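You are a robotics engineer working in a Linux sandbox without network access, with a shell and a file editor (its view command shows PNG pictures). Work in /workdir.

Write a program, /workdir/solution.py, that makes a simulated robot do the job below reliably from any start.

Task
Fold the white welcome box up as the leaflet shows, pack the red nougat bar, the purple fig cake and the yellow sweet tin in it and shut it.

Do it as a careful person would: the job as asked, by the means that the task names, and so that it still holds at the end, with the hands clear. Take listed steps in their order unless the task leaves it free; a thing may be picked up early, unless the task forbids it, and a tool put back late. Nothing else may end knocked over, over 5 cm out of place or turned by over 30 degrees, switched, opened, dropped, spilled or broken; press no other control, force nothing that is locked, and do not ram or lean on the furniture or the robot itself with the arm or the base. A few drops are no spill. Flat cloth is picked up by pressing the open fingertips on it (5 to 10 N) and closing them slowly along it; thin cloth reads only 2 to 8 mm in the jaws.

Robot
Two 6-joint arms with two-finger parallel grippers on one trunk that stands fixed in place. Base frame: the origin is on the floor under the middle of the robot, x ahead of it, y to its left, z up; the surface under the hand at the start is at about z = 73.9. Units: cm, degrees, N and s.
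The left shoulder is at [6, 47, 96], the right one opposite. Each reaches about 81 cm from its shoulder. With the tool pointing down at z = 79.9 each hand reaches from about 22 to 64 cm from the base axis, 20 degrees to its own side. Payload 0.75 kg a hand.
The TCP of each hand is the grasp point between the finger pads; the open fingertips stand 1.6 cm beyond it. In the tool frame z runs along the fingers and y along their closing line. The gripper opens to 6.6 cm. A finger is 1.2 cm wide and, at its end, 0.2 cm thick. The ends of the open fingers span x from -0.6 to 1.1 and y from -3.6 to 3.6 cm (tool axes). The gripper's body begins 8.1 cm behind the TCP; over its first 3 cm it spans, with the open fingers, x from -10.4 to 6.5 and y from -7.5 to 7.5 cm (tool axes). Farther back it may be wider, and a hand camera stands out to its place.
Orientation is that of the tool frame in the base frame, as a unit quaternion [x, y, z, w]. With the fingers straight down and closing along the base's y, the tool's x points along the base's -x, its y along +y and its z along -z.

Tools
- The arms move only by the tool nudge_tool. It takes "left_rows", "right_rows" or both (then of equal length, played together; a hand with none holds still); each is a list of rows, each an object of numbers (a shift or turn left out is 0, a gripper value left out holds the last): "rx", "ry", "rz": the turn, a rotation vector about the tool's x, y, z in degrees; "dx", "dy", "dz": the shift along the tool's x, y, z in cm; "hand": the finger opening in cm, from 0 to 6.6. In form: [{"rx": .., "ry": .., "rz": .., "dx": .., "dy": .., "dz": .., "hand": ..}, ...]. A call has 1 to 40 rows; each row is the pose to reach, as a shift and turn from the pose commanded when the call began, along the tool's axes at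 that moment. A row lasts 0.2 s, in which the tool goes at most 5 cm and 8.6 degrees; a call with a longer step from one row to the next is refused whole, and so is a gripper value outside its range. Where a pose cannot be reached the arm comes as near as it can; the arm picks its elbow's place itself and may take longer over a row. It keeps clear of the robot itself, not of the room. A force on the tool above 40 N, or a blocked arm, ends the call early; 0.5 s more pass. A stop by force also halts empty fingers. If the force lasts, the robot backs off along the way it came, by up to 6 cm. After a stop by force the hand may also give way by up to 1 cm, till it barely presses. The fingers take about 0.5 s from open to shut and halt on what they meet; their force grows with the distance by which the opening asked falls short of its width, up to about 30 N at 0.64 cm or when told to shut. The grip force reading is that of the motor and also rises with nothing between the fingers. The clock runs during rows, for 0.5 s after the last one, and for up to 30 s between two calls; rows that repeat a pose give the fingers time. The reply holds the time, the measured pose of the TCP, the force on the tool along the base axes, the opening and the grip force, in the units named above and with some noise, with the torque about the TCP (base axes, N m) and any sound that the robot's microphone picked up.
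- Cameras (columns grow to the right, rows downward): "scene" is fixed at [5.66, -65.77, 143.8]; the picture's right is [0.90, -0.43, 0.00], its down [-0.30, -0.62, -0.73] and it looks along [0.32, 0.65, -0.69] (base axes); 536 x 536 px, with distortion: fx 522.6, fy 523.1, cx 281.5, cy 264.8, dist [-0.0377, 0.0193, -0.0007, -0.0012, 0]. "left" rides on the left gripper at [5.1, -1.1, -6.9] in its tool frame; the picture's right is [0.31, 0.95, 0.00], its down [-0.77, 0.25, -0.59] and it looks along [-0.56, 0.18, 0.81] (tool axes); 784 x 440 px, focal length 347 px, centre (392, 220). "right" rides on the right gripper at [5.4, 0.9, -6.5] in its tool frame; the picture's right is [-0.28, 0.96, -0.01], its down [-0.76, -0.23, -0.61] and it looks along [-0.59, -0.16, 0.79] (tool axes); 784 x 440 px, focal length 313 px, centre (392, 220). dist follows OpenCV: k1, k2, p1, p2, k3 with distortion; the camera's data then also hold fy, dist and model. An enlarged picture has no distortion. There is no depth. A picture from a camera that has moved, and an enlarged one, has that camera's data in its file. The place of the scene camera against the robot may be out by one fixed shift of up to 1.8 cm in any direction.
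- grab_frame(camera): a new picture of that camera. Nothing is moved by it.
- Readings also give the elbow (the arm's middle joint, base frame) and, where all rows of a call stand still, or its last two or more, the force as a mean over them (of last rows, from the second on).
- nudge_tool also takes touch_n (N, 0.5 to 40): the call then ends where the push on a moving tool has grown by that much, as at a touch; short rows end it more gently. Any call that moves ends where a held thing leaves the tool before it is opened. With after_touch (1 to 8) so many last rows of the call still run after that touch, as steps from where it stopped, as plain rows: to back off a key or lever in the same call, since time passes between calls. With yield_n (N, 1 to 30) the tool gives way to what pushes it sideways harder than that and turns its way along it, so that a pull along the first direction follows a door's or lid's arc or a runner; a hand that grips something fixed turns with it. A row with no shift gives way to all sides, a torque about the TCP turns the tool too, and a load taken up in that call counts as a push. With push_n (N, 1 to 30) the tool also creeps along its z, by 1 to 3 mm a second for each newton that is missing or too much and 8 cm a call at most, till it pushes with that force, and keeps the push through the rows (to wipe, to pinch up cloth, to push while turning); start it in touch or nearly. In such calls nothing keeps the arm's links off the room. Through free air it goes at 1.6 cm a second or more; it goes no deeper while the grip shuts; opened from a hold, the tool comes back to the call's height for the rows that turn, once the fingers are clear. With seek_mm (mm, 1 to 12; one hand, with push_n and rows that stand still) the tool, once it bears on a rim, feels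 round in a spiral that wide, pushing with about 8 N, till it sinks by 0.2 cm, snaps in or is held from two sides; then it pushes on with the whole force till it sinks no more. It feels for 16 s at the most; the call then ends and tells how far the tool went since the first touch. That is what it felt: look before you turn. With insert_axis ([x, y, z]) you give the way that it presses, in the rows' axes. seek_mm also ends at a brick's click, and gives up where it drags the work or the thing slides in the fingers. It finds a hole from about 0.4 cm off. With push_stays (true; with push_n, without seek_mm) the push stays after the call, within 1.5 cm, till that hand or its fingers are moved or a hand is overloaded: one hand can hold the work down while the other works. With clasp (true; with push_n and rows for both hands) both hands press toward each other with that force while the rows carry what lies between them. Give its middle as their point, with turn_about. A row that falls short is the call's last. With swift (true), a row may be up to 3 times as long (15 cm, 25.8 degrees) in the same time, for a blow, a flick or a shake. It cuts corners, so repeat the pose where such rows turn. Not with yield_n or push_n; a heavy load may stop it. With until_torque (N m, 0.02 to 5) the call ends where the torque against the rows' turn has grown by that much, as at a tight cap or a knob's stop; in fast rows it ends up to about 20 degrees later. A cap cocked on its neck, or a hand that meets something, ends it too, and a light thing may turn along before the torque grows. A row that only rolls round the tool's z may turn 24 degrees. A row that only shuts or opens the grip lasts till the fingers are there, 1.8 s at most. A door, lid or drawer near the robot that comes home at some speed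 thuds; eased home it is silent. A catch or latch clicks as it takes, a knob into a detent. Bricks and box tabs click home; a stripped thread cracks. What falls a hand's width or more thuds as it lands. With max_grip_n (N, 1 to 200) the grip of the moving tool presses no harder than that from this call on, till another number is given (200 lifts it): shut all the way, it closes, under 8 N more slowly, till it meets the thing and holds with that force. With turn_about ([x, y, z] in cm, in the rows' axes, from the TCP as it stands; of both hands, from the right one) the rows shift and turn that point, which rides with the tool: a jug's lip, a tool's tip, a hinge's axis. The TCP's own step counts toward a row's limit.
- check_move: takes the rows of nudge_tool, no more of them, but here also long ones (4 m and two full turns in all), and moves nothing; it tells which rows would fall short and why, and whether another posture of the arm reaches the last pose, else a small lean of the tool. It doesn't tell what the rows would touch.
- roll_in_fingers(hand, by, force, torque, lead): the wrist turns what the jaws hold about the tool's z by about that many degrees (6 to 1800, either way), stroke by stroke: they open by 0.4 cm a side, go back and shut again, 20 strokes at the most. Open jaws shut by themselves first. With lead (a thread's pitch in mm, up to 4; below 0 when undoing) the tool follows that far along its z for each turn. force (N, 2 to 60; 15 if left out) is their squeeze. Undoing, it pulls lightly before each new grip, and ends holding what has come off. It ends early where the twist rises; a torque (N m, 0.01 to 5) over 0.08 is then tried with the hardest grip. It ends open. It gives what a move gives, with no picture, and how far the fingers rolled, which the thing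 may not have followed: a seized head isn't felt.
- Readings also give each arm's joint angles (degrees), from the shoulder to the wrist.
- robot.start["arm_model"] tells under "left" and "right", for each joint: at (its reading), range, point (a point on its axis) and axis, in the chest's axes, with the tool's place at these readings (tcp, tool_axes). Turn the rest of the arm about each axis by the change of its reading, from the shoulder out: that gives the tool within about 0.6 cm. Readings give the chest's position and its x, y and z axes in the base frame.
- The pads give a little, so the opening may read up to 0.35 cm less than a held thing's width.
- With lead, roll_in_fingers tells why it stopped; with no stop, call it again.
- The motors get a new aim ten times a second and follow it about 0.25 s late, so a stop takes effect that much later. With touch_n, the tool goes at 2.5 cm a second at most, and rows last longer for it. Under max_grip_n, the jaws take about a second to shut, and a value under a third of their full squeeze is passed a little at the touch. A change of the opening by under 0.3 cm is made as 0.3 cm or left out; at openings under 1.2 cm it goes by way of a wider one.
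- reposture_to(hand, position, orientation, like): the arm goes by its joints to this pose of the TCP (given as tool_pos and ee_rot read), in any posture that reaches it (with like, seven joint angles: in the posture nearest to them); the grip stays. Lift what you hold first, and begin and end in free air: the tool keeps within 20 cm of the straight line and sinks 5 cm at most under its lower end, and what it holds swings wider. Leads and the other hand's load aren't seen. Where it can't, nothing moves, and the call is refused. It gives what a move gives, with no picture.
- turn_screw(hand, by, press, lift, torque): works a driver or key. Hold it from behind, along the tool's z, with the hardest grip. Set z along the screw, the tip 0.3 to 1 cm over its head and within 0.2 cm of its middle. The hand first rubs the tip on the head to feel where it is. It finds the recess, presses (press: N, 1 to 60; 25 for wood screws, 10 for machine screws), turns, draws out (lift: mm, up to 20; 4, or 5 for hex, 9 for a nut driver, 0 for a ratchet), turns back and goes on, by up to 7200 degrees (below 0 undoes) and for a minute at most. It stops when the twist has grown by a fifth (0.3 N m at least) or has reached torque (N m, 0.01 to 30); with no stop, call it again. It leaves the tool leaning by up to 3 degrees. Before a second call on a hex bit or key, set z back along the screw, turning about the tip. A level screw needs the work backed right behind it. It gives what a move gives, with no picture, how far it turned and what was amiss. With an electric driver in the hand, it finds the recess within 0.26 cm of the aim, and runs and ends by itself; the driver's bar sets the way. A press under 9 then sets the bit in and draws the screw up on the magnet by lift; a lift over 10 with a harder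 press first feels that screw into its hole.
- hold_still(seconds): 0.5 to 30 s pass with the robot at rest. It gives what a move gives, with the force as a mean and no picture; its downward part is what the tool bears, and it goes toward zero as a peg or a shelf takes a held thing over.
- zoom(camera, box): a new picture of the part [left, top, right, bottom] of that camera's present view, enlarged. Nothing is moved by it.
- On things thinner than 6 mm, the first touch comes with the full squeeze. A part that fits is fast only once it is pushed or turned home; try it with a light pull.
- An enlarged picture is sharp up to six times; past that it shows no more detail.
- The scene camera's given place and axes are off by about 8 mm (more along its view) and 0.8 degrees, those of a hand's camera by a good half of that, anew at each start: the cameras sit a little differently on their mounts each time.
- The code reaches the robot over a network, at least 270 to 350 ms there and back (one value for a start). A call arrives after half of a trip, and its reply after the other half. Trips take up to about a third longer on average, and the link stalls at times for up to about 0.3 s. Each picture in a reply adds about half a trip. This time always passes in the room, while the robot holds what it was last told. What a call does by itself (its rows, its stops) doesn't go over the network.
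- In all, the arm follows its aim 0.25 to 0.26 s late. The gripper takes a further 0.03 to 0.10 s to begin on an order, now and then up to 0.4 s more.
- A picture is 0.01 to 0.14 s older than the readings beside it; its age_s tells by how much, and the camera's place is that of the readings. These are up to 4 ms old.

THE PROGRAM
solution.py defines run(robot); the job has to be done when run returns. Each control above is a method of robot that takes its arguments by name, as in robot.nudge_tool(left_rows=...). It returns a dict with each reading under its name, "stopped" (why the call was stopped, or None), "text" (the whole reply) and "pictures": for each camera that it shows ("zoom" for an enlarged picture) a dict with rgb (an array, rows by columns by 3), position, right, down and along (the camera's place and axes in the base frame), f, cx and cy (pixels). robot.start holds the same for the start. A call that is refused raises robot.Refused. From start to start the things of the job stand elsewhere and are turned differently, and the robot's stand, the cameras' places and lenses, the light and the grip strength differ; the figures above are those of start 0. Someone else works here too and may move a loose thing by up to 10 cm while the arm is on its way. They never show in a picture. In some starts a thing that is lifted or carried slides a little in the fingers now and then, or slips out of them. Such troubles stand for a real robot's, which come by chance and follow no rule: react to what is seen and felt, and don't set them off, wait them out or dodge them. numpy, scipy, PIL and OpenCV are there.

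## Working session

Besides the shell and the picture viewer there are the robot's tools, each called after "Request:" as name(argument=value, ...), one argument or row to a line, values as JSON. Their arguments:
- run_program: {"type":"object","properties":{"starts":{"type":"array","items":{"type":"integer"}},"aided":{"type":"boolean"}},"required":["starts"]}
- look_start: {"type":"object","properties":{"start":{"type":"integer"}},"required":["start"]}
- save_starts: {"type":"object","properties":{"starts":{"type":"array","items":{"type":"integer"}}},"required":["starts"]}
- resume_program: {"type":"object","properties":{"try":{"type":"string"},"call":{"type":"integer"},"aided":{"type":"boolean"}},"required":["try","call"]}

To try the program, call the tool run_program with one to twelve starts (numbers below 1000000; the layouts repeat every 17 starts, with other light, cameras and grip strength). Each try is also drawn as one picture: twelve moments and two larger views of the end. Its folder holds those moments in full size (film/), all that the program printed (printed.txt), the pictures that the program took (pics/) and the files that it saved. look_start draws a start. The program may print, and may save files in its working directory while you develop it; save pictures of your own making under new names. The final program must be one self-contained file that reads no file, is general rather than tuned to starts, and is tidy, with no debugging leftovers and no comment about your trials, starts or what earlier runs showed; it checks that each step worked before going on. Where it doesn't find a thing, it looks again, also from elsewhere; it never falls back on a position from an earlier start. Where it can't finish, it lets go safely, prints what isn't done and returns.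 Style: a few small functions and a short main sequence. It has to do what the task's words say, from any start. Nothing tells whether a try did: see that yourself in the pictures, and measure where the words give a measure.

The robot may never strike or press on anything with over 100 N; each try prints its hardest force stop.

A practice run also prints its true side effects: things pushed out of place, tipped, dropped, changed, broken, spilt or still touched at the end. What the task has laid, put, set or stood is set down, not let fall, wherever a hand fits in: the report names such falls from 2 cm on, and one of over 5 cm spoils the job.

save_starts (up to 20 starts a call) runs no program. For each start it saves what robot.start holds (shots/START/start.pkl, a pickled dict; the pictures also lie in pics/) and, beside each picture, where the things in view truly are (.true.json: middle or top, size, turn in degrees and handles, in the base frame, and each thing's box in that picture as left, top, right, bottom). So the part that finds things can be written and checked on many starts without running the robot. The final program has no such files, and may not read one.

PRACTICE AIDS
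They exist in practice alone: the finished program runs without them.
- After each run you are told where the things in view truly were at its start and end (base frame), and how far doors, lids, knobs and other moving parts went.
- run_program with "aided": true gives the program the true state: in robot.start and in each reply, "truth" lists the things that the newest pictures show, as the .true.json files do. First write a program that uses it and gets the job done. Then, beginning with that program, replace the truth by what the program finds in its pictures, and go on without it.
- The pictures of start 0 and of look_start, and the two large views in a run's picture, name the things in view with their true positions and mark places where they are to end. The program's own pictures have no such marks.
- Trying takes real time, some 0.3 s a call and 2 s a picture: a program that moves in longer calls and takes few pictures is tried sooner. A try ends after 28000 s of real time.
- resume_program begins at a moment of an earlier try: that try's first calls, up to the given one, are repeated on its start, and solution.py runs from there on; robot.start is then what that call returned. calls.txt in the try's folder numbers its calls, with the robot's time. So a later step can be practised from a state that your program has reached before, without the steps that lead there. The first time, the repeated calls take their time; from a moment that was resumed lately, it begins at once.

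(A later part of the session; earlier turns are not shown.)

```bash
cd /workdir && wc -l src/*.py my/*.py && cat my/e7.py
```

```text
   83 src/a_geom.py
  257 src/b_arm.py
  112 src/c_box.py
  215 src/d_see.py
  155 src/f_fold.py
   10 my/build.py
   22 my/calan.py
   24 my/calan2.py
   12 my/calan3.py
   23 my/calfit.py
   17 my/comp.py
   80 my/dev.py
   61 my/dry.py
   23 my/e1.py
   11 my/e2.py
   19 my/e3.py
   15 my/e4.py
   24 my/e5.py
    9 my/e6.py
   35 my/e7.py
   10 my/env.py
   11 my/lay.py
  134 my/lib0.py
   12 my/mont.py
   19 my/old_overfold.py
   13 my/rect.py
   13 my/sil.py
    9 my/tiles.py
   11 my/tip.py
   99 my/vis0.py
 1538 total
def main(robot):
    rig,sv,box=restore(); GAUGE[0]=np.array([-.54,0,0])
    def go(x,y):
        drag(rig,box,'right',(0,-5),pose(p=[x,y,box.T[2,3]])); withdraw(rig,box,'right'); sense(rig,box)
    for sign,x in ((1,33.5),(-1,38)):
        go(x,-8.5)
        side, ear = (name + ('+' if sign > 0 else '-') for name in ('side', 'back ear'))
        prise(rig, box, 'right', ear, sign * 10.9, 5.66, sign, 14, 0.25 * sign)
        sense(rig, box, {ear: 23})
        prise(rig, box, 'right', side, -9.8, 5, -sign, 16)
        sense(rig, box, {side: 17})
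        withdraw(rig,box,'right')
        pin(rig,box,'left',(-3.5*sign,6),.4,15,0,-1)
        sweep(rig,box,side,160)
        for h in HANDS: withdraw(rig,box,h)
        sense(rig,box,{side:87,ear:-10})
    checkpoint('sides',(rig,sv,box))
    go(37,-4)
    pin(rig,box,'right',(0,-17),.2)
    for s in '+-': tuck_ear(rig,box,'left','front ear'+s); box.folds['front ear'+s]=88
    withdraw(rig,box,'right')
    pin(rig,box,'left',(0,13),.3)
    for s in '+-': tuck_ear(rig,box,'right','back ear'+s); box.folds['back ear'+s]=88
    for h in HANDS: withdraw(rig,box,h)
    sense(rig,box)
    checkpoint('ears',(rig,sv,box))
    reach_under_front(rig,box)
    for h in HANDS: withdraw(rig,box,h)
    sense(rig,box,{'front':35})
    checkpoint('under',(rig,sv,box))
    pin(rig,box,'right',(-4.5,-2.5),.27,12,0,-1)
    roll_front(rig,box)
    for h in HANDS: withdraw(rig,box,h)
    sense(rig,box)
    checkpoint('front',(rig,sv,box))
```

```bash
cd /workdir && cat src/a_geom.py src/b_arm.py
```

```text
"""Fold the welcome box, pack the three sweets and shut it.  Units: cm, degrees, N."""
import re

import cv2
import numpy as np
from scipy.optimize import least_squares
from scipy.spatial.transform import Rotation

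HANDS = ('left', 'right')
UP = np.array([0, 0, 1.])
inv, norm = np.linalg.inv, np.linalg.norm


class Failed(Exception):
    """A step could not be done."""


# ---------------------------------------------------------------- geometry

def pose(R=np.eye(3), p=(0, 0, 0)):
    T = np.eye(4)
    T[:3, :3], T[:3, 3] = R, p
    return T


def rot(x=0., y=0., z=0.):
    """Rotation matrix of a rotation vector."""
    return cv2.Rodrigues(np.radians([x, y, z]).astype(float))[0]


def rotvec(R):
    return np.degrees(Rotation.from_matrix(R[:3, :3]).as_rotvec())


def twist(x):
    """Pose of a rotation vector and a shift."""
    return pose(rot(*x[:3]), x[3:6])


def unit(v):
    return np.asarray(v, float) / norm(v)


def sin(a):
    return np.sin(np.radians(a))


def cos(a):
    return np.cos(np.radians(a))


def atan2(y, x):
    return np.degrees(np.arctan2(y, x))


def acos(x):
    return np.degrees(np.arccos(np.clip(x, -1, 1)))


def wrap(a, period=360):
    return (a + period / 2) % period - period / 2


def apply(T, points):
    return np.asarray(points, float) @ T[:3, :3].T + T[:3, 3]


def shifted(T, by):
    return pose(T[:3, :3], T[:3, 3] + by)


def blend(A, B, t):
    turn = rotvec(A[:3, :3].T @ B[:3, :3])
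    return pose(A[:3, :3] @ rot(*t * turn), A[:3, 3] + t * (B[:3, 3] - A[:3, 3]))


def aim(along, camera):
    """Tool orientation with the fingers along one direction and the camera toward another."""
    z = unit(along)
    x = unit(np.asarray(camera) - z * np.dot(camera, z))
    return np.c_[x, np.cross(z, x), z]


# ---------------------------------------------------------------- arms

UPPER_ARM, FOREARM, WRIST_TO_TCP = np.array([5.955, 0, 30]), 30., 19.974
LINK_TO_TOOL = np.array([[0, 0, 1.], [0, 1, 0], [-1, 0, 0]])
TIP = np.array([0.25, 0, 1.6])                  # middle of the fingertips in the tool frame
OPEN = 6.6
COMPLIANCE = np.array([1.0, 0.2, 0.22, 0.7, 1.3, 4.])       # degrees per N m, joint by joint


def chain(q):
    """Joint axes, points on them and the tool pose, all relative to the shoulder."""
    upper = rot(z=q[0]) @ rot(y=q[1])
    fore = upper @ rot(y=q[2] - 90) @ rot(x=q[3])
    hand = fore @ rot(y=q[4]) @ rot(x=q[5])
    elbow = upper @ UPPER_ARM
    wrist = elbow + FOREARM * fore[:, 0]
    axes = np.array([UP, upper[:, 1], upper[:, 1], fore[:, 0], fore[:, 1], hand[:, 0]])
    points = np.array([0 * UP, 0 * UP, elbow, wrist, wrist, wrist])
    return axes, points, pose(hand @ LINK_TO_TOOL, wrist + WRIST_TO_TCP * hand[:, 0])


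def other_wrist(q):
    """The joint angles that give the same pose with the wrist bent the other way."""
    return np.r_[q[:3], wrap(q[3] + 180), -q[4], wrap(q[5] + 180)]


def solve_joints(T, near=np.zeros(6)):
    """Elbow-up joint angles for a tool pose relative to the shoulder."""
    w = T[:3, 3] - WRIST_TO_TCP * T[:3, 2]
    a, b, d = norm(UPPER_ARM), FOREARM, norm(w)
    crank = atan2(UPPER_ARM[0], UPPER_ARM[2])
    waist = atan2(w[1], w[0])
    shoulder = acos(w[2] / d) - acos((a * a + d * d - b * b) / (2 * a * d)) - crank
    elbow = 180 - acos((a * a + b * b - d * d) / (2 * a * b)) + crank
    M = (rot(z=waist) @ rot(y=shoulder + elbow - 90)).T @ T[:3, :3] @ LINK_TO_TOOL.T
    q = np.array([waist, shoulder, elbow, atan2(M[1, 0], -M[2, 0]), acos(M[0, 0]), atan2(M[0, 1], M[0, 2])])
    return q if abs(wrap(q[3] - near[3])) <= 90 else other_wrist(q)


def servo_offsets(q, push):
    """What to add to an aim against weight and a wanted push, and the joints' dead bands."""
    axes, points, tool = chain(q)
    elbow, wrist = points[2], points[3]

    def torque(at, force, joints):
        return np.sum(np.cross(at - points, force) * axes, 1) * (np.arange(6) < joints) / 100

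    weight = (torque(0.68 * elbow, -7.75 * UP, 2) + torque(0.38 * elbow + 0.62 * wrist, -7.15 * UP, 3)
              + torque(wrist + tool[:3, :3] @ [-1, 0, 8.5], -8.35 * UP, 6))
    load = torque(apply(tool, TIP), push, 6)
    sag = weight * [0, 0.139, 0.135, 0.5, 0.4, 0]
    band = np.array([0.03, 0.105 * abs(weight[1] - load[1]), 0.36, 0.15, 0.15, 0.05])
    return COMPLIANCE * load - sag, band


class Key:
    """A key frame of a hand: fingertip pose, opening, force to press with, cm per row and, if set, the joints."""

    def __init__(self, T, grip=None, push=(0, 0, 0), speed=None, q=None):
        self.T, self.grip, self.push, self.speed, self.q = T, grip, np.asarray(push, float), speed, q


class Arm:
    """One arm: its readings, its calibration and the pose last commanded."""

    def __init__(self, name, start):
        model = start['arm_model'][name]
        self.name = name
        self.shoulder = np.round(np.add(start['chest position'], model['point'][1]), 1)
        self.limits = np.delete(model['range'], 2, 0)
        self.errors = np.zeros(15)              # joint zeros, shoulder shift, tool turn and shift
        self.tip = TIP.copy()
        self.read(start)
        self.mount = inv(self.tool) @ camera_pose(start['pictures'][name])
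        self.command, self.direction = self.tool, np.zeros(6)
        self.goal, self.grip, self.push = self.q, self.width, np.zeros(3)

    def read(self, reply):
        self.tool = pose(Rotation.from_quat(reply[self.name + '_ee_rot']).as_matrix(),
                         reply[self.name + '_tool_pos'])
        self.q = solve_joints(shifted(self.tool, -self.shoulder), np.delete(reply[self.name + '_joint angles'], 2))
        self.width = reply[self.name + '_grip_width']

    def true_tool(self, q, errors=None):
        e = self.errors if errors is None else errors
        return shifted(chain(q + e[:6])[2] @ twist(e[9:]), self.shoulder + e[6:9])

    def tip_pose(self, q=None):
        return self.true_tool(self.q if q is None else q) @ pose(p=self.tip)

    def camera(self):
        return self.true_tool(self.q) @ self.mount

    @property
    def target(self):
        return self.tip_pose(self.goal)

    def joints_for(self, T, near=np.zeros(6)):
        e = self.errors
        tool = shifted(T @ pose(p=-self.tip) @ inv(twist(e[9:])), -self.shoulder - e[6:9])
        return solve_joints(tool, near) - e[:6]

    def room(self, q):
        """How far the joints are from their limits and the arm from being stretched out."""
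        return min((q - self.limits[:, 0]).min(), (self.limits[:, 1] - q).min(), q[2] - 14)

    def posture_for(self, poses):
        """The joint angles at the first pose from which the arm follows the others best, and the room left."""
        def room(q):
            least = np.inf
            for T in poses:
                q = self.joints_for(T, q)
                least = min(least, self.room(q) - abs(q[3]) / 100)
            return least

        q = self.joints_for(poses[0])
        return max(((k, room(k)) for k in (q, other_wrist(q))), key=lambda option: option[1])

    def reaches(self, *poses):
        return self.posture_for(poses)[1] > 4

    def way(self, state, key, n):
        """n rows of (joints, push, opening) from such a state to a key frame."""
        (q, push, grip), start, rows = state, self.tip_pose(state[0]), []
        for t in np.arange(1, n + 1) / n:
            T = blend(start, key.T, t)
            if key.q is None:
                q = self.joints_for(T, q)
            else:
                q = self.slide_to(state[0] + t * (key.q - state[0]), T[:3, 3])
            rows.append((q, push + t * (key.push - push), grip if key.grip is None else grip + t * (key.grip - grip)))
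        return rows

    def slide_to(self, q, point):
        """Bring the fingertips to a point with the wrist held stiff."""
        for _ in range(4):
            axes, points, tool = chain(q)
            J = np.radians(np.cross(axes[:3], tool[:3, 3] - points[:3])).T
            q = q + np.r_[np.linalg.solve(J.T @ J + 1e-3 * np.eye(3), J.T @ (point - self.tip_pose(q)[:3, 3])), 0, 0, 0]
        return q

    def rows_needed(self, state, key, speed):
        probe = [state[0]] + [q for q, _, _ in self.way(state, key, 4)]
        steps = [(inv(self.tip_pose(a)) @ self.tip_pose(b), abs(b - a).max()) for a, b in zip(probe, probe[1:])]
        return int(0.99 + 4 * max(max(norm(D[:3, 3]) / speed, norm(rotvec(D)) / min(7, 2 + 3 * speed), turn / 12, 0.1)
                                  for D, turn in steps))

    def aim_at(self, q, push, trim=0):
        """The pose to command so that the soft joints come to rest at q."""
        self.direction = np.clip(self.direction + (q - self.goal) / 0.1, -1, 1)
        self.goal, self.push = q, push
        offset, band = servo_offsets(q, push)
        return shifted(chain(q + offset + band * self.direction + trim)[2], self.shoulder)


class Rig:
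    """Both arms and the cameras."""

    def __init__(self, robot):
        self.robot = robot
        self.arms = {h: Arm(h, robot.start) for h in HANDS}
        for arm in self.arms.values():
            self.anchor(arm, arm.tool)

    def read(self, reply):
        self.reply = reply
        for arm in self.arms.values():
            arm.read(reply)

    def anchor(self, arm, T):
        """Command a pose outright, so that later shifts count from a known one."""
        arm.command = T
        self.read(self.robot.reposture_to(hand=arm.name, position=T[:3, 3].tolist(),
                                          orientation=Rotation.from_matrix(T[:3, :3]).as_quat().tolist()))

    def picture(self, camera):
        return self.robot.grab_frame(camera=camera)['pictures'][camera]

    def move(self, speed=2., rest=1, options={}, **keys):
        """Take the fingertips through key frames in straight lines, the hands in step."""
        keys = {h: [k if isinstance(k, Key) else Key(k) for k in (ks if isinstance(ks, list) else [ks])]
                for h, ks in keys.items()}
        plan = {h: [(self.arms[h].goal, self.arms[h].push, self.arms[h].grip)] for h in keys}
        for i in range(max(map(len, keys.values()))):
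            now = {h: ks[min(i, len(ks) - 1)] for h, ks in keys.items()}
            n = max(self.arms[h].rows_needed(plan[h][-1], key, key.speed or speed) for h, key in now.items())
            for h, key in now.items():
                plan[h] += self.arms[h].way(plan[h][-1], key, n)
        for h in keys:
            if min(self.arms[h].room(q) for q, _, _ in plan[h][1:]) < 1.5:
                raise Failed(f'the {h} arm cannot reach a pose')
        self.send({h: [(self.arms[h].aim_at(q, push), grip) for q, push, grip in rows[1:] + rows[-1:] * rest]
                   for h, rows in plan.items()}, options)

    def travel(self, hand, poses, grip, height):
        """Go up to a height, across and down to the first of some poses, in a posture that suits them all."""
        arm = self.arms[hand]
        start, end = (shifted(T, max(height - T[2, 3], 0) * UP) for T in (arm.target, poses[0]))
        q = arm.posture_for([end, blend(end, poses[0], 0.5), *poses])[0]
        self.move(**{hand: [start, Key(end, grip, speed=4, q=q), poses[0]]})

    def send(self, rows, options={}):
        """Play rows of (commanded pose, opening)."""
        hands, played, last = list(rows), [], [self.arms[h].command for h in rows]
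        for row in zip(*rows.values()):
            steps = [inv(A) @ B for A, (B, _) in zip(last, row)]
            n = 1 + int(max(max(norm(D[:3, 3]) / 4.9, norm(rotvec(D)) / 7.8) for D in steps))
            played += [[(blend(A, B, (i + 1) / n), grip) for A, (B, grip) in zip(last, row)] for i in range(n)]
            last = [T for T, _ in row]
        while played:
            played = played[self.play(hands, played[:40], options):]

    def play(self, hands, rows, options):
        """One call with as many of the rows as fit into it; returns how many of them are done."""
        arms, call = [self.arms[h] for h in hands], {h + '_rows': [] for h in hands}
        for row in rows:
            steps = [inv(arm.command) @ T for arm, (T, _) in zip(arms, row)]
            if max(norm(rotvec(D)) for D in steps) > 80:
                break
            for h, D, (_, grip) in zip(hands, steps, row):
                values = map(float, [*D[:3, 3], *rotvec(D), np.clip(grip, 0, OPEN)])
                call[h + '_rows'].append(dict(zip(('dx', 'dy', 'dz', 'rx', 'ry', 'rz', 'hand'), values)))
        reply = self.robot.nudge_tool(**call, **options)
        self.read(reply)
        reason = reply['stopped']
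        if reason and 'left the tool' not in reason:
            for arm in self.arms.values():
                self.anchor(arm, arm.aim_at(arm.q, np.zeros(3)))
            raise Failed(reason)
        done = int(re.search(r'row (\d+)', reason)[1]) if reason else len(call[hands[0] + '_rows'])
        for arm, (T, grip) in zip(arms, rows[done - 1]):
            arm.command, arm.grip = T, grip
            if any(key.startswith(arm.name + ' hand out of reach') for key in reply):
                log('   !! out of reach', arm.name, [v for k, v in reply.items() if 'out of reach' in k])  # DEV
                self.anchor(arm, arm.aim_at(arm.q, np.zeros(3)))
            elif reason:
                self.anchor(arm, T)
        return done

    def settle(self, *hands, within=0.12):
        """Trim the aims until the fingertips rest where they were sent."""
        arms, trim = [self.arms[h] for h in hands], {h: np.zeros(6) for h in hands}
        for _ in range(3):
            rows = {}
            for arm in arms:
                if norm((arm.tip_pose() - arm.tip_pose(arm.goal))[:3, 3]) > within:
                    miss = arm.goal - arm.q
                    miss[abs(miss) < 0.08] = 0
                    back = miss * arm.direction < 0
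                    trim[arm.name] = np.where(back, 0, trim[arm.name] + 0.9 * np.clip(miss, -0.8, 0.8))
                    arm.direction = np.where(miss != 0, np.sign(miss), arm.direction)
                    rows[arm.name] = [(arm.aim_at(arm.goal, arm.push, trim[arm.name]), arm.grip)] * 2
            if not rows:
                return
            self.send(rows)
```

```bash
cd /workdir && cat src/c_box.py src/f_fold.py my/dev.py
```

```text
# ---------------------------------------------------------------- the box
# Box frame: origin in the middle of the floor's card, y toward the front wall, z up.
# A name that ends in + or - tells on which side of x = 0 the panel lies.

HALF = 0.15                                     # half the thickness of the card


def cutting_pattern():
    """For each panel of the flat blank: its parent, a point on its crease, the crease's axis, its outline."""
    def both(half):
        return half + [(-x, y) for x, y in half[::-1]]

    panels = {
        'floor': (None, None, None, both([(8.15, -8.65), (8.15, 8.65)])),
        'front': ('floor', (0, 8.65), (1, 0), both([(8.17, 8.65), (8.32, 9.2), (8.32, 13.76)])),
        'top': ('front', (0, 13.76), (1, 0), both([(7.9, 13.76), (7.86, 14.45)])),
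        'inner': ('top', (0, 14.45), (1, 0), both([(7.86, 14.45), (7.55, 19.23), (6.2, 19.23), (6.03, 19.54),
                                                   (2.92, 19.54), (2.76, 19.23)])),
        'back': ('floor', (0, -8.65), (-1, 0), both([(8.2, -13.75), (8.2, -8.65)])),
        'lid': ('back', (0, -13.75), (-1, 0), both([(7.87, -30.05), (7.87, -13.75)])),
        'flap': ('lid', (0, -30.05), (-1, 0), both([(6.13, -34.32), (7.31, -30.05)]))}
    outlines = {
        'side': [(8.15, -8.33), (13.3, -8.33), (13.3, 8.33), (8.15, 8.33)],
        'front ear': [(13.1, 8.33), (13.1, 12.3), (12.1, 14.29), (8.52, 14.29), (8.52, 8.33)],
        'back ear': [(8.53, -8.33), (8.53, -13.99), (12.12, -13.99), (13.12, -11.98), (13.12, -8.33)],
        'wing': [(7.68, -29.3), (7.91, -29.27), (12.11, -27.62), (12.11, -18.94), (11.33, -17.29),
                 (10.44, -16.01), (9.52, -15.02), (8.65, -14.43), (7.68, -14.29)]}
    for s, n in ((1, '+'), (-1, '-')):
        creases = {'side': ('floor', (s * 8.15, 0), (0, -s)), 'front ear': ('side' + n, (0, 8.33), (1, 0)),
                   'back ear': ('side' + n, (0, -8.33), (-1, 0)), 'wing': ('lid', (s * 7.68, 0), (0, -s))}
        for name, outline in outlines.items():
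            panels[name + n] = (*creases[name], [(s * x, y) for x, y in outline][::s])
    return panels


PANELS = cutting_pattern()
NAMES = list(PANELS)
SLOTS = [[(x - 1.84, 7.82), (x - 1.84, 8.29), (x + 1.84, 8.29), (x + 1.84, 7.82)] for x in (-4.5, 4.5)]


def panel_frames(folds):
    """The poses that take each panel from the flat blank to its place, given the creases' angles."""
    frames = {'floor': np.eye(4)}
    for name, (parent, point, axis, _) in list(PANELS.items())[1:]:
        R, p = rot(*folds.get(name, 0) * np.array(axis)), np.array([*point, 0.])
        frames[name] = frames[parent] @ pose(R, p - R @ p)
    return np.array([frames[name] for name in NAMES])


def within_outline(outline, points):
    A = np.array(outline)
    B, x, y = np.roll(A, -1, 0), points[:, :1], points[:, 1:2]
    slope = (B[:, 0] - A[:, 0]) / (B[:, 1] - A[:, 1] + 1e-12)
    return (((A[:, 1] > y) != (B[:, 1] > y)) & (x < A[:, 0] + slope * (y - A[:, 1]))).sum(1) % 2 == 1


def cut_edges(spacing=0.3):
    """Points on the cut edges of both faces: their panels, places, tangents and outward normals."""
    found = []
    loops = [(i, PANELS[name][3]) for i, name in enumerate(NAMES)] + [(0, slot) for slot in SLOTS]
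    for panel, loop in loops:
        for a, b in zip(np.array(loop), np.roll(loop, -1, 0)):
            n, (tx, ty) = round(norm(b - a) / spacing), unit(b - a)
            points = a + np.outer((np.arange(n) + 0.5) / max(n, 1), b - a)
            if loop not in SLOTS:
                beyond = points + 0.08 * np.array([ty, -tx])
                points = points[~np.any([within_outline(p[3], beyond) for p in PANELS.values()], 0)]
            found += [(panel, *p, z, tx, ty, 0, ty, -tx, 0) for p in points for z in (HALF, -HALF)]
    found = np.array(found)
    return found[:, 0].astype(int), found[:, 1:4], found[:, 4:7], found[:, 7:]


EDGE_PANEL, EDGE_POINT, EDGE_TANGENT, EDGE_NORMAL = cut_edges()


def edge_points(frames, which=slice(None), offset=0):
    F = frames[EDGE_PANEL[which]]
    return np.einsum('nij,nj->ni', F[:, :3, :3], EDGE_POINT[which] + offset) + F[:, :3, 3]


def edges_in_sight(frames, eye):
    """Indices of the edge points that face the eye and that no other panel hides."""
    points = edge_points(frames)
    facing = np.sum(frames[EDGE_PANEL, :3, 2] * (eye - points), 1) * np.sign(EDGE_POINT[:, 2])
    seen = facing > 0.1 * norm(eye - points, axis=1)
    for i, name in enumerate(NAMES):
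        p, e = apply(inv(frames[i]), points), apply(inv(frames[i]), eye)
        for z in (HALF, -HALF):
            t = (z - p[:, 2]) / (e[2] - p[:, 2] + 1e-9)
            k = np.flatnonzero(seen & (t > 0.002) & (t < 1) & (EDGE_PANEL != i))
            seen[k[within_outline(PANELS[name][3], p[k] + t[k, None] * (e - p[k]))]] = False
    return np.flatnonzero(seen)


class Box:
    """Where the box is believed to be and how far its creases are folded."""

    def __init__(self, T):
        self.T, self.folds = T, dict.fromkeys(NAMES[1:], 0.)

    def level(self, z):
        return self.T[2, 3] + z

    def panel(self, name, folds={}):
        return self.T @ panel_frames({**self.folds, **folds})[NAMES.index(name)]

    def crease(self, name, along=0.):
        """A frame on a panel's crease, x pointing along the panel as it lay flat."""
        parent, point, (x, y), _ = PANELS[name]
        return self.panel(parent) @ pose(rot(z=atan2(x, -y)), [*(point + along * np.abs([x, y])), 0])


# ---------------------------------------------------------------- folding

def finger_at(R, point, grip):
    """Pose of the hand whose finger on the -x side has its tip at a point."""
    return pose(R, point + np.sign(R[0, 1]) * R[:, 1] * grip / 2)


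def on_panel(point, along, flip):
    """A grip on the faces of the flat blank: where the tips are and where they point."""
    z = unit([*along, 0])
    return pose(aim(z, flip * np.cross(UP, z)), [*point, 0])


def pin(rig, box, hand, at, lean=0., force=15, grip=OPEN, facing=1):
    """Hold the box down with the fingertips, the hand leaning toward its shoulder."""
    side = 1 if hand == 'left' else -1
    T = box.T @ pose(aim([0, -side * lean, -1], [0, side * facing, 0]), [*at, HALF + 0.5 * lean])
    rig.travel(hand, [shifted(T, UP), T], grip, box.level(9))
    rig.move(speed=0.4, **{hand: [Key(T, push=-share * force * UP) for share in (0, 0.3, 1)]})


def withdraw(rig, box, hand):
    """Take a hand up and back to where its camera overlooks the box."""
    side = 1 if hand == 'left' else -1
    rig.travel(hand, [pose(aim(-UP, [0, side, 0]), [33, box.T[1, 3] + 20 * side, box.level(17)])], OPEN, box.level(8))


def drag(rig, box, hand, at, goal):
    """Slide the box over the table under two fingertips."""
    arm = rig.arms[hand]
    pin(rig, box, hand, at, force=14)
    start, end = arm.target, goal @ inv(box.T) @ arm.target
    rig.move(speed=1, **{hand: Key(end, push=5 * unit((end - start)[:3, 3]) - 14 * UP)})
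    rig.move(**{hand: [Key(arm.tip_pose()), shifted(arm.tip_pose(), UP)]})
    box.T = goal


def pinch(C, R, tilt, back, width, grip, force, z=HALF):
    """Key frame of a hand with one fingertip behind a crease and the other toward the panel's edge."""
    return Key(C @ finger_at(rot(y=-tilt) @ R, [-back, 0, z + 0.5 * abs(R[2, 0]) + 0.15 * sin(tilt)], width), grip, -force * UP)


def prise(rig, box, hand, name, along, length, facing, press, lean=0., top=52):
    """Bend a low panel up: one finger presses behind the crease, the other takes the edge, and the hand rolls."""
    C, R = box.crease(name, along), aim([0, lean, -1], [0, facing, 0])
    reach = length * cos(box.folds[name])
    back = min(OPEN - reach - 0.5, 0.9)

    def key(tilt, grip, force, z=HALF):
        return pinch(C, R, tilt, back, grip or back + reach - 0.3 * (tilt / 50) ** 2, grip, force, z)

    def st(tag):  # DEV
        if DRY: return  # DEV
        a = rig.arms[hand]; bb = Box(shifted(true_pose(box.T[2, 3]), GAUGE[0]))  # DEV
        log(name, tag, np.array(sorted((inv(bb.crease(name, along)) @ a.tip_pose() @ [0, k * a.width / 2, 0, 1])[[0, 2]].tolist() for k in (1, -1))).ravel(), a.width, rig.reply[hand + '_grip_force'], {k: round(v) for k, v in truth(1).items() if abs(v) > 2})  # DEV

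    wide = min(back + reach + 0.7, OPEN)
    rig.travel(hand, [key(tilt, wide, 0, 1).T for tilt in (0, top / 2, top)], wide, box.level(8))
    rig.move(speed=0.3, **{hand: [key(-1.5, wide, force) for force in (0, 5, press)]})
    rig.move(rest=0, options={'max_grip_n': press / 2},
             **{hand: [key(tilt, 0, press) for tilt in [-1.5] * 7 + [*np.linspace(0, top, 9)[1:]]]})
    st('roll')  # DEV
    held = rig.arms[hand].grip = rig.arms[hand].width + 0.35
    rig.move(speed=1, options={'max_grip_n': 200},
             **{hand: [Key(key(top, 0, 0, z).T, held) for z in (HALF, 0.6, 1)] + [key(top - 15, OPEN, 0, 1.3), key(0, OPEN, 0, 2)]})
    st('off')  # DEV


def sweep(rig, box, name, top):
    """Push a side up by its edge and on, far past upright, so that it springs back to upright."""
    sign = np.sign(PANELS[name][1][0])
    C, R, low = box.crease(name, -4.5), aim([0, 0.25 * sign, -1], [0, sign, 0]), box.folds[name]

    def key(a, force=0, out=0):
        edge = rot(y=-a) @ [5.15, 0, -HALF]
        tip = edge - [0, 0, 1] if a < 90 else rot(y=-a) @ [4.15, 0, -HALF]
        return Key(C @ pose(R, [tip[0] - OPEN / 2 + out, 0, max(tip[2], 0.25)]), OPEN,
                   force * C[:3, :3] @ rot(y=-max(a, 60)) @ UP)

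    rig.travel('right', [key(low, out=0.8).T, key(top).T], OPEN, box.level(8))
    rig.move(speed=1, rest=2, right=[key(a, 2 + 9 * (a / 160) ** 3) for a in np.linspace(low, top, 12)])
    truth(); show(rig, C, ['right'])  # DEV
    rig.move(right=[key(a, 9 * (a / 160) ** 4) for a in np.linspace(top, 75, 6)[1:]] + [key(75, out=0.5)])


def raise_side(rig, box, sign):
    side, ear = (name + ('+' if sign > 0 else '-') for name in ('side', 'back ear'))
    prise(rig, box, 'right', ear, sign * 10.9, 5.66, sign, 11, 0.1 * sign)
    sense(rig, box, {ear: 23})
    prise(rig, box, 'right', side, -9.8, 5, -sign, 16)
    sense(rig, box, {side: 17})
    prise(rig, box, 'right', side, -6, 5.15, -sign, 16)
    sense(rig, box, {side: 38})
    overfold(rig, box, 'right', side, -5, 5.15, -sign, 3)
    sense(rig, box, {side: 75})


def tuck_ear(rig, box, hand, name):
    """Take an ear round its crease with one finger, the other behind the side, and nip the two together."""
    side = PANELS[name][0]
    box.folds[side] = 86
    C = box.crease(name, np.sign(PANELS[side][1][0]) * 11.4)

    def key(a, away=0):
        middle, down = rot(y=-a / 2) @ UP, [-0.27, -np.sign(C[2, 1]), 0]
        reach = 3.2 * sin(a / 2) - 1.2 - 0.15 * cos(a / 2) - away
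        return Key(C @ pose(aim(down, -middle), reach * middle), 6.4 * cos(a / 2) + 0.2)

    rig.travel(hand, [key(-15, 1).T] + [key(a).T for a in (0, 60, 120, 180)], OPEN, box.level(9))
    rig.move(speed=1, rest=3, **{hand: [key(a) for a in np.linspace(-15, 164, 12)]})
    rig.move(speed=1.5, **{hand: [key(a) for a in np.linspace(164, 60, 6)] + [shifted(key(60, 0.5).T, 4 * UP)]})


def reach_under_front(rig, box):
    """One hand lifts the box by a side, so that a finger of the other gets under the front wall and raises it."""
    hold = box.T @ pose(aim([0, 0.25, -1], [0, -1, 0]), [-8.4, -1, 2])
    C, R = box.crease('front', -4), rot(y=45) @ aim(-UP, [0, 1, 0])

    def under(a, radius=8.8):
        return C @ pose(R, rot(y=-a) @ [radius, 0, 0])

    rig.travel('left', [under(2.5, 13), under(3), under(95)], 0, box.level(9))
    rig.travel('right', [hold], 4, box.level(9))
    rig.move(speed=1, right=[Key(hold, 0)] * 4 + [shifted(hold, 4.5 * UP)])
    truth(); zoom(C[:3, 3], 20)  # DEV
    rig.move(speed=1, left=[under(3, 9.7), under(15, 9), under(25)], right=[shifted(hold, 4.5 * UP)] * 2 + [hold])
    truth(); zoom(C[:3, 3], 20)  # DEV
    rig.move(left=[under(a) for a in range(35, 81, 15)])
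    truth(); zoom(C[:3, 3], 20)  # DEV
    rig.move(left=[under(a) for a in (65, 45, 25)] + [under(25, 13)])
    rig.move(right=[Key(hold, 4)] * 3)


def roll_front(rig, box):
    """One finger takes the inner wall over the ears and down, while the other backs the front wall."""
    def key(front, over, tilt, grip=None, along=17.6):
        panel = inv(box.T) @ box.panel('inner', {'front': front, 'top': over / 2, 'inner': over / 2})
        tip = apply(panel, [1, along, -0.2])
        width = max((9 - tip[1]) / cos(tilt), 0)
        R = aim([0, -sin(tilt), -cos(tilt)], [-1, 0, 0])
        return Key(box.T @ pose(R, tip + width / 2 * np.array([0, cos(tilt), -sin(tilt)])), grip or width)

    low = box.folds['front'] - 15
    keys = ([key(a, 0, 35) for a in np.linspace(low, 90, 5)]
            + [key(90, a, min(35, 0.6 * (176 - a))) for a in range(16, 177, 10)])
    rig.travel('left', [key(low - 5, 0, 35, along=21).T] + [k.T for k in keys[::4]], 0, box.level(12))
    for i in (0, 6, 12, 16):
        rig.move(speed=1, left=keys[i:{0: 6, 6: 12, 12: 16, 16: 99}[i]])
        truth(); zoom(apply(box.T, [0, 8, 3]), 14)  # DEV
    rig.move(rest=4, left=Key(shifted(keys[-1].T, box.T[:3, 1] * 0.05), 0.4))
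    truth(); log(rig.arms['left'].width); rig.picture('right')  # DEV
    rig.move(rest=2, left=Key(keys[-1].T, 2.5))
    truth()  # DEV


# ---- development harness
import pickle, base64, time, zlib, traceback
np.set_printoptions(precision=2,suppress=True,linewidth=220)
TRUE_NAMES={'front wall':'front','wall top':'top','inner wall':'inner','back wall':'back','lid':'lid','lid flap':'flap','left side':'side+','right side':'side-','left front ear':'front ear+','right front ear':'front ear-','left back ear':'back ear+','right back ear':'back ear-','left lid wing':'wing+','right lid wing':'wing-'}
def log(*a):
    with open('log.txt','a') as f: print(*a,file=f)
class Spy:
    def __init__(s,robot,n=0): s._r=robot; s.n=n; s.start=robot.start; s.Refused=robot.Refused; s.truth=robot.start.get('truth'); s.scene=robot.start.get('pictures',{}).get('scene'); s.t=0
    def __getattr__(s,k):
        def f(**kw):
            r=getattr(s._r,k)(**kw); s.n+=1; s.truth=r.get('truth',s.truth); s.t=r.get('time',s.t)
            for l in r['text'].split('\n'):
                if any(w in l for w in ('sound','heard','click','thud','stopped')): log('   !!',s.n,l[:200])
            return r
        return f
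def truth(quiet=False):
    if not SPY.truth: return {}
    t={x['name'][18:]:x for x in SPY.truth if x['name'].startswith('white')}; b=t.get('',{})
    f={TRUE_NAMES[n]:x['now'] for n,x in t.items() if n in TRUE_NAMES}
    if not quiet: log('   TRUTH #%d %.0fs'%(SPY.n,SPY.t),b.get('centre'),wrap(b.get('yaw',180)-180),b.get('tilt'),' '.join('%s=%.0f'%(n.replace(' ear','E'),f[n]) for n in NAMES if abs(f.get(n,0))>0.9))
    return f
def show(rig,B=np.eye(4),hands=HANDS):
    for h in hands:
        a=rig.arms[h]; T=inv(B)@a.tip_pose(); log('  ',h[0],'tip',T[:3,3],'err',(T-inv(B)@a.tip_pose(a.goal))[:3,3],'F',rig.reply[h+'_contact_force'],'w',a.width,'q',np.round(a.q).astype(int))
def zoom(p,half=16):
    c=SPY.scene; d=np.asarray(p)-c['position']; z=d@c['along']
    u=c['cx']+c['f']*(d@c['right'])/z; v=c['cy']+c['f']*(d@c['down'])/z; k=c['f']*half/z
    return SPY.zoom(camera='scene',box=[int(max(0,u-k)),int(max(0,v-k)),int(min(536,u+k)),int(min(536,v+k))])
class _P(pickle.Pickler):
    def persistent_id(s,o):
        if o is SPY: return 'SPY'
        if isinstance(o,type) and globals().get(o.__name__) is o and o.__module__==Rig.__module__: return o.__name__
class _U(pickle.Unpickler):
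    def persistent_load(s,k): return globals()[k]
def checkpoint(name,state):
    with open(f'ck_{name}.pkl','wb') as f: _P(f).dump((SPY.n,{k:v for k,v in SPY.scene.items() if k!='rgb'},state))
    log('CHECKPOINT',name,'call',SPY.n,'time',SPY.t)
def restore():
    import io
    SPY.n,SPY.scene,state=_U(io.BytesIO(zlib.decompress(base64.b64decode(CK)))).load(); return state
def run(robot):
    global SPY
    SPY=Spy(robot)
    try: main(SPY)
    except Exception: log(traceback.format_exc()[-900:])
    truth()
def finger(R,p,side=0,grip=OPEN,x=0):
    return pose(R,np.asarray(p,float)-R@[x,side*grip/2,0])
def hzoom(rig,h,p,k=70):
    a=rig.arms[h]; d=apply(inv(a.camera()),p); f={'left':347,'right':313}[h]
    u=np.clip(392+f*d[0]/d[2],k*1.7,784-k*1.7); v=np.clip(220+f*d[1]/d[2],k,440-k)
    return SPY.zoom(camera=h,box=[int(u-k*1.7),int(v-k),int(u+k*1.7),int(v+k)])
_read=Rig.read
def _logged(s,reply):
    _read(s,reply)
    with open('servo.txt','a') as f:
        for h,a in s.arms.items(): print(*np.round([h=='left',*solve_joints(shifted(a.command,-a.shoulder)),*a.q,*a.goal,*a.push,*reply[h+'_contact_force'],*reply[h+'_torque']],3),file=f)
Rig.read=_logged
def truebox(sv):
    b=[x for x in SPY.truth if x['name']=='white welcome box'][0]
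    return pose(rot(z=b['yaw']-180),[*b['centre'][:2],sv.z])
GAUGE=[np.zeros(3)]
def true_pose(z):
    t={x['name'][18:]:x for x in SPY.truth if x['name'].startswith('white')}; f=truth(1)
    A=[[0,0]] if '' in t else []; Bp=[t['']['centre'][:2]] if '' in t else []
    for n,p in (('left side',(8.15,0)),('right side',(-8.15,0)),('front wall',(0,8.65)),('back wall',(0,-8.65))):
        if n in t: A.append(p); Bp.append(t[n]['pivot'][:2])
    if 'lid flap' in t and abs(f.get('back',9))<3 and abs(f.get('lid',9))<3: A.append((0,-30.05)); Bp.append(t['lid flap']['pivot'][:2])
    A=np.array(A)@[1,1j]; Bp=np.array(Bp)@[1,1j]; r=np.sum((Bp-Bp.mean())*np.conj(A-A.mean())); r/=abs(r); c=Bp.mean()-r*A.mean()
    return pose(rot(z=np.degrees(np.angle(r))),[c.real,c.imag,z])
def true_sense(rig,box,expect={}):
    box.folds.update(expect)
    if DRY: return
    pics={}; things={}; prior=(box.T.copy(),dict(box.folds))
    for h in HANDS: pics[h]=(rig.picture(h),rig.arms[h].camera()); things.update({x['name']:x for x in SPY.truth})
    zoom(apply(box.T,[0,-5,3]),28); things.update({x['name']:x for x in SPY.truth}); SPY.truth=list(things.values())
    box.folds.update(truth()); box.T=shifted(true_pose(box.T[2,3]),GAUGE[0])
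    pickle.dump((pics,prior,(box.T,dict(box.folds))),open('sense_%03d.pkl'%SPY.n,'wb'))
DRY=False
if 'sense' not in globals(): sense=true_sense
```

Request:
resume_program(
  try="034_start11",
  call=72,
  aided=true,
)

```text
start 11: the program ran to its end; ended at 507 s after 150 calls; force stops 1, the hardest at 40 N; side effects: gift is still touched; picture: runs/044_start11/film.png
truly, at the start (base frame, cm): white welcome box middle [31.9, -5.5, 73.8], turned -180.0 degrees; red nougat bar middle [23.4, 24.8, 74.6], turned -79.0 degrees; white welcome box inside top [31.9, -5.7, 74.0], turned -180.0 degrees; purple fig cake middle [32.1, 43.4, 74.7], turned -91.0 degrees; yellow sweet tin middle [33.0, 29.5, 74.7], turned 93.0 degrees; white welcome box left side middle [42.6, -5.5, 73.8], turned to -0.0 degrees (shut 90.0, open 0.0); white welcome box front wall middle [31.9, 5.7, 73.8], turned to -0.0 degrees (shut 90.0, open 0.0); white welcome box left front ear middle [42.6, 5.7, 73.8], turned to -0.0 degrees (shut 90.0, open 0.0); white welcome box wall top middle [31.9, 8.6, 73.8], turned to -0.0 degrees (shut 90.0, open 0.0); white welcome box back wall middle [31.9, -16.8, 73.8], turned to -0.0 degrees (shut 90.0, open 0.0); white welcome box right side middle [21.2, -5.5, 73.8], turned to -0.0 degrees (shut 90.0, open 0.0); white welcome box left back ear middle [42.6, -16.7, 73.8], turned to 0.0 degrees (shut 90.0, open 0.0); white welcome box inner wall middle [31.9, 11.4, 73.8], turned to -0.0 degrees (shut 90.0, open 0.0); white welcome box right front ear middle [21.2, 5.7, 73.8], turned to -0.0 degrees (shut 90.0, open 0.0); tennis ball middle [55.2, 31.5, 77.4], turned 118.0 degrees; white welcome box right back ear middle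 [21.2, -16.7, 73.8], turned to 0.0 degrees (shut 90.0, open 0.0)
truly, at the end (base frame, cm): white welcome box middle [37.3, -3.8, 73.8], turned -173.0 degrees; red nougat bar middle [23.4, 24.8, 74.6], turned -79.0 degrees; white welcome box inside top [37.3, -4.0, 74.0], turned -173.0 degrees; purple fig cake middle [32.1, 43.4, 74.7], turned -91.0 degrees; yellow sweet tin middle [33.4, 25.9, 74.7], turned 93.0 degrees; white welcome box inner wall middle [35.3, 13.0, 73.9], turned to 0.2 degrees (shut 90.0, open 0.0); white welcome box right side middle [27.0, -5.1, 75.1], turned to 28.5 degrees (shut 90.0, open 0.0); white welcome box wall top middle [35.6, 10.2, 73.9], turned to 0.3 degrees (shut 90.0, open 0.0); white welcome box back wall middle [38.6, -15.0, 73.8], turned to -0.0 degrees (shut 90.0, open 0.0); white welcome box right back ear middle [28.5, -16.1, 75.5], turned to 9.5 degrees (shut 90.0, open 0.0); white welcome box front wall middle [35.9, 7.3, 73.9], turned to 0.0 degrees (shut 90.0, open 0.0); white welcome box left front ear middle [46.5, 8.6, 74.5], turned to -0.6 degrees (shut 90.0, open 0.0); white welcome box right front ear middle [25.6, 6.1, 75.0], turned to -1.5 degrees (shut 90.0, open 0.0); white welcome box left side middle [47.8, -2.6, 74.5], turned to 14.4 degrees (shut 90.0, open 0.0); white welcome box left back ear middle [48.9, -13.6, 75.3], turned to 16.9 degrees (shut 90.0, open 0.0); white welcome box lid middle [39.9, -25.6, 73.8], turned to -0.0 degrees (shut 90.0, open 0.0)
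truly, parts that move: white welcome box left side turns from 90 (shut) to 0 (open) degrees: -0 at the start, -0.2 to 39.4 on the way, 14.4 at the end; white welcome box front wall turns from 90 (shut) to 0 (open) degrees: -0 at the start, -0 to 0.6 on the way, 0 at the end; white welcome box left front ear turns from 90 (shut) to 0 (open) degrees: -0 at the start, -0.6 to 0.1 on the way, -0.6 at the end; white welcome box wall top turns from 90 (shut) to 0 (open) degrees: -0 at the start, -0 to 0.4 on the way, 0.3 at the end; white welcome box back wall turns from 90 (shut) to 0 (open) degrees: -0 at the start, -0.1 to 1.2 on the way, -0 at the end; white welcome box right side turns from 90 (shut) to 0 (open) degrees: -0 at the start, -0.1 to 75.2 on the way, 28.5 at the end; white welcome box left back ear turns from 90 (shut) to 0 (open) degrees: 0 at the start, 0 to 52.4 on the way, 16.9 at the end; white welcome box inner wall turns from 90 (shut) to 0 (open) degrees: -0 at the start, -0 to 0.4 on the way, 0.2 at the end
```

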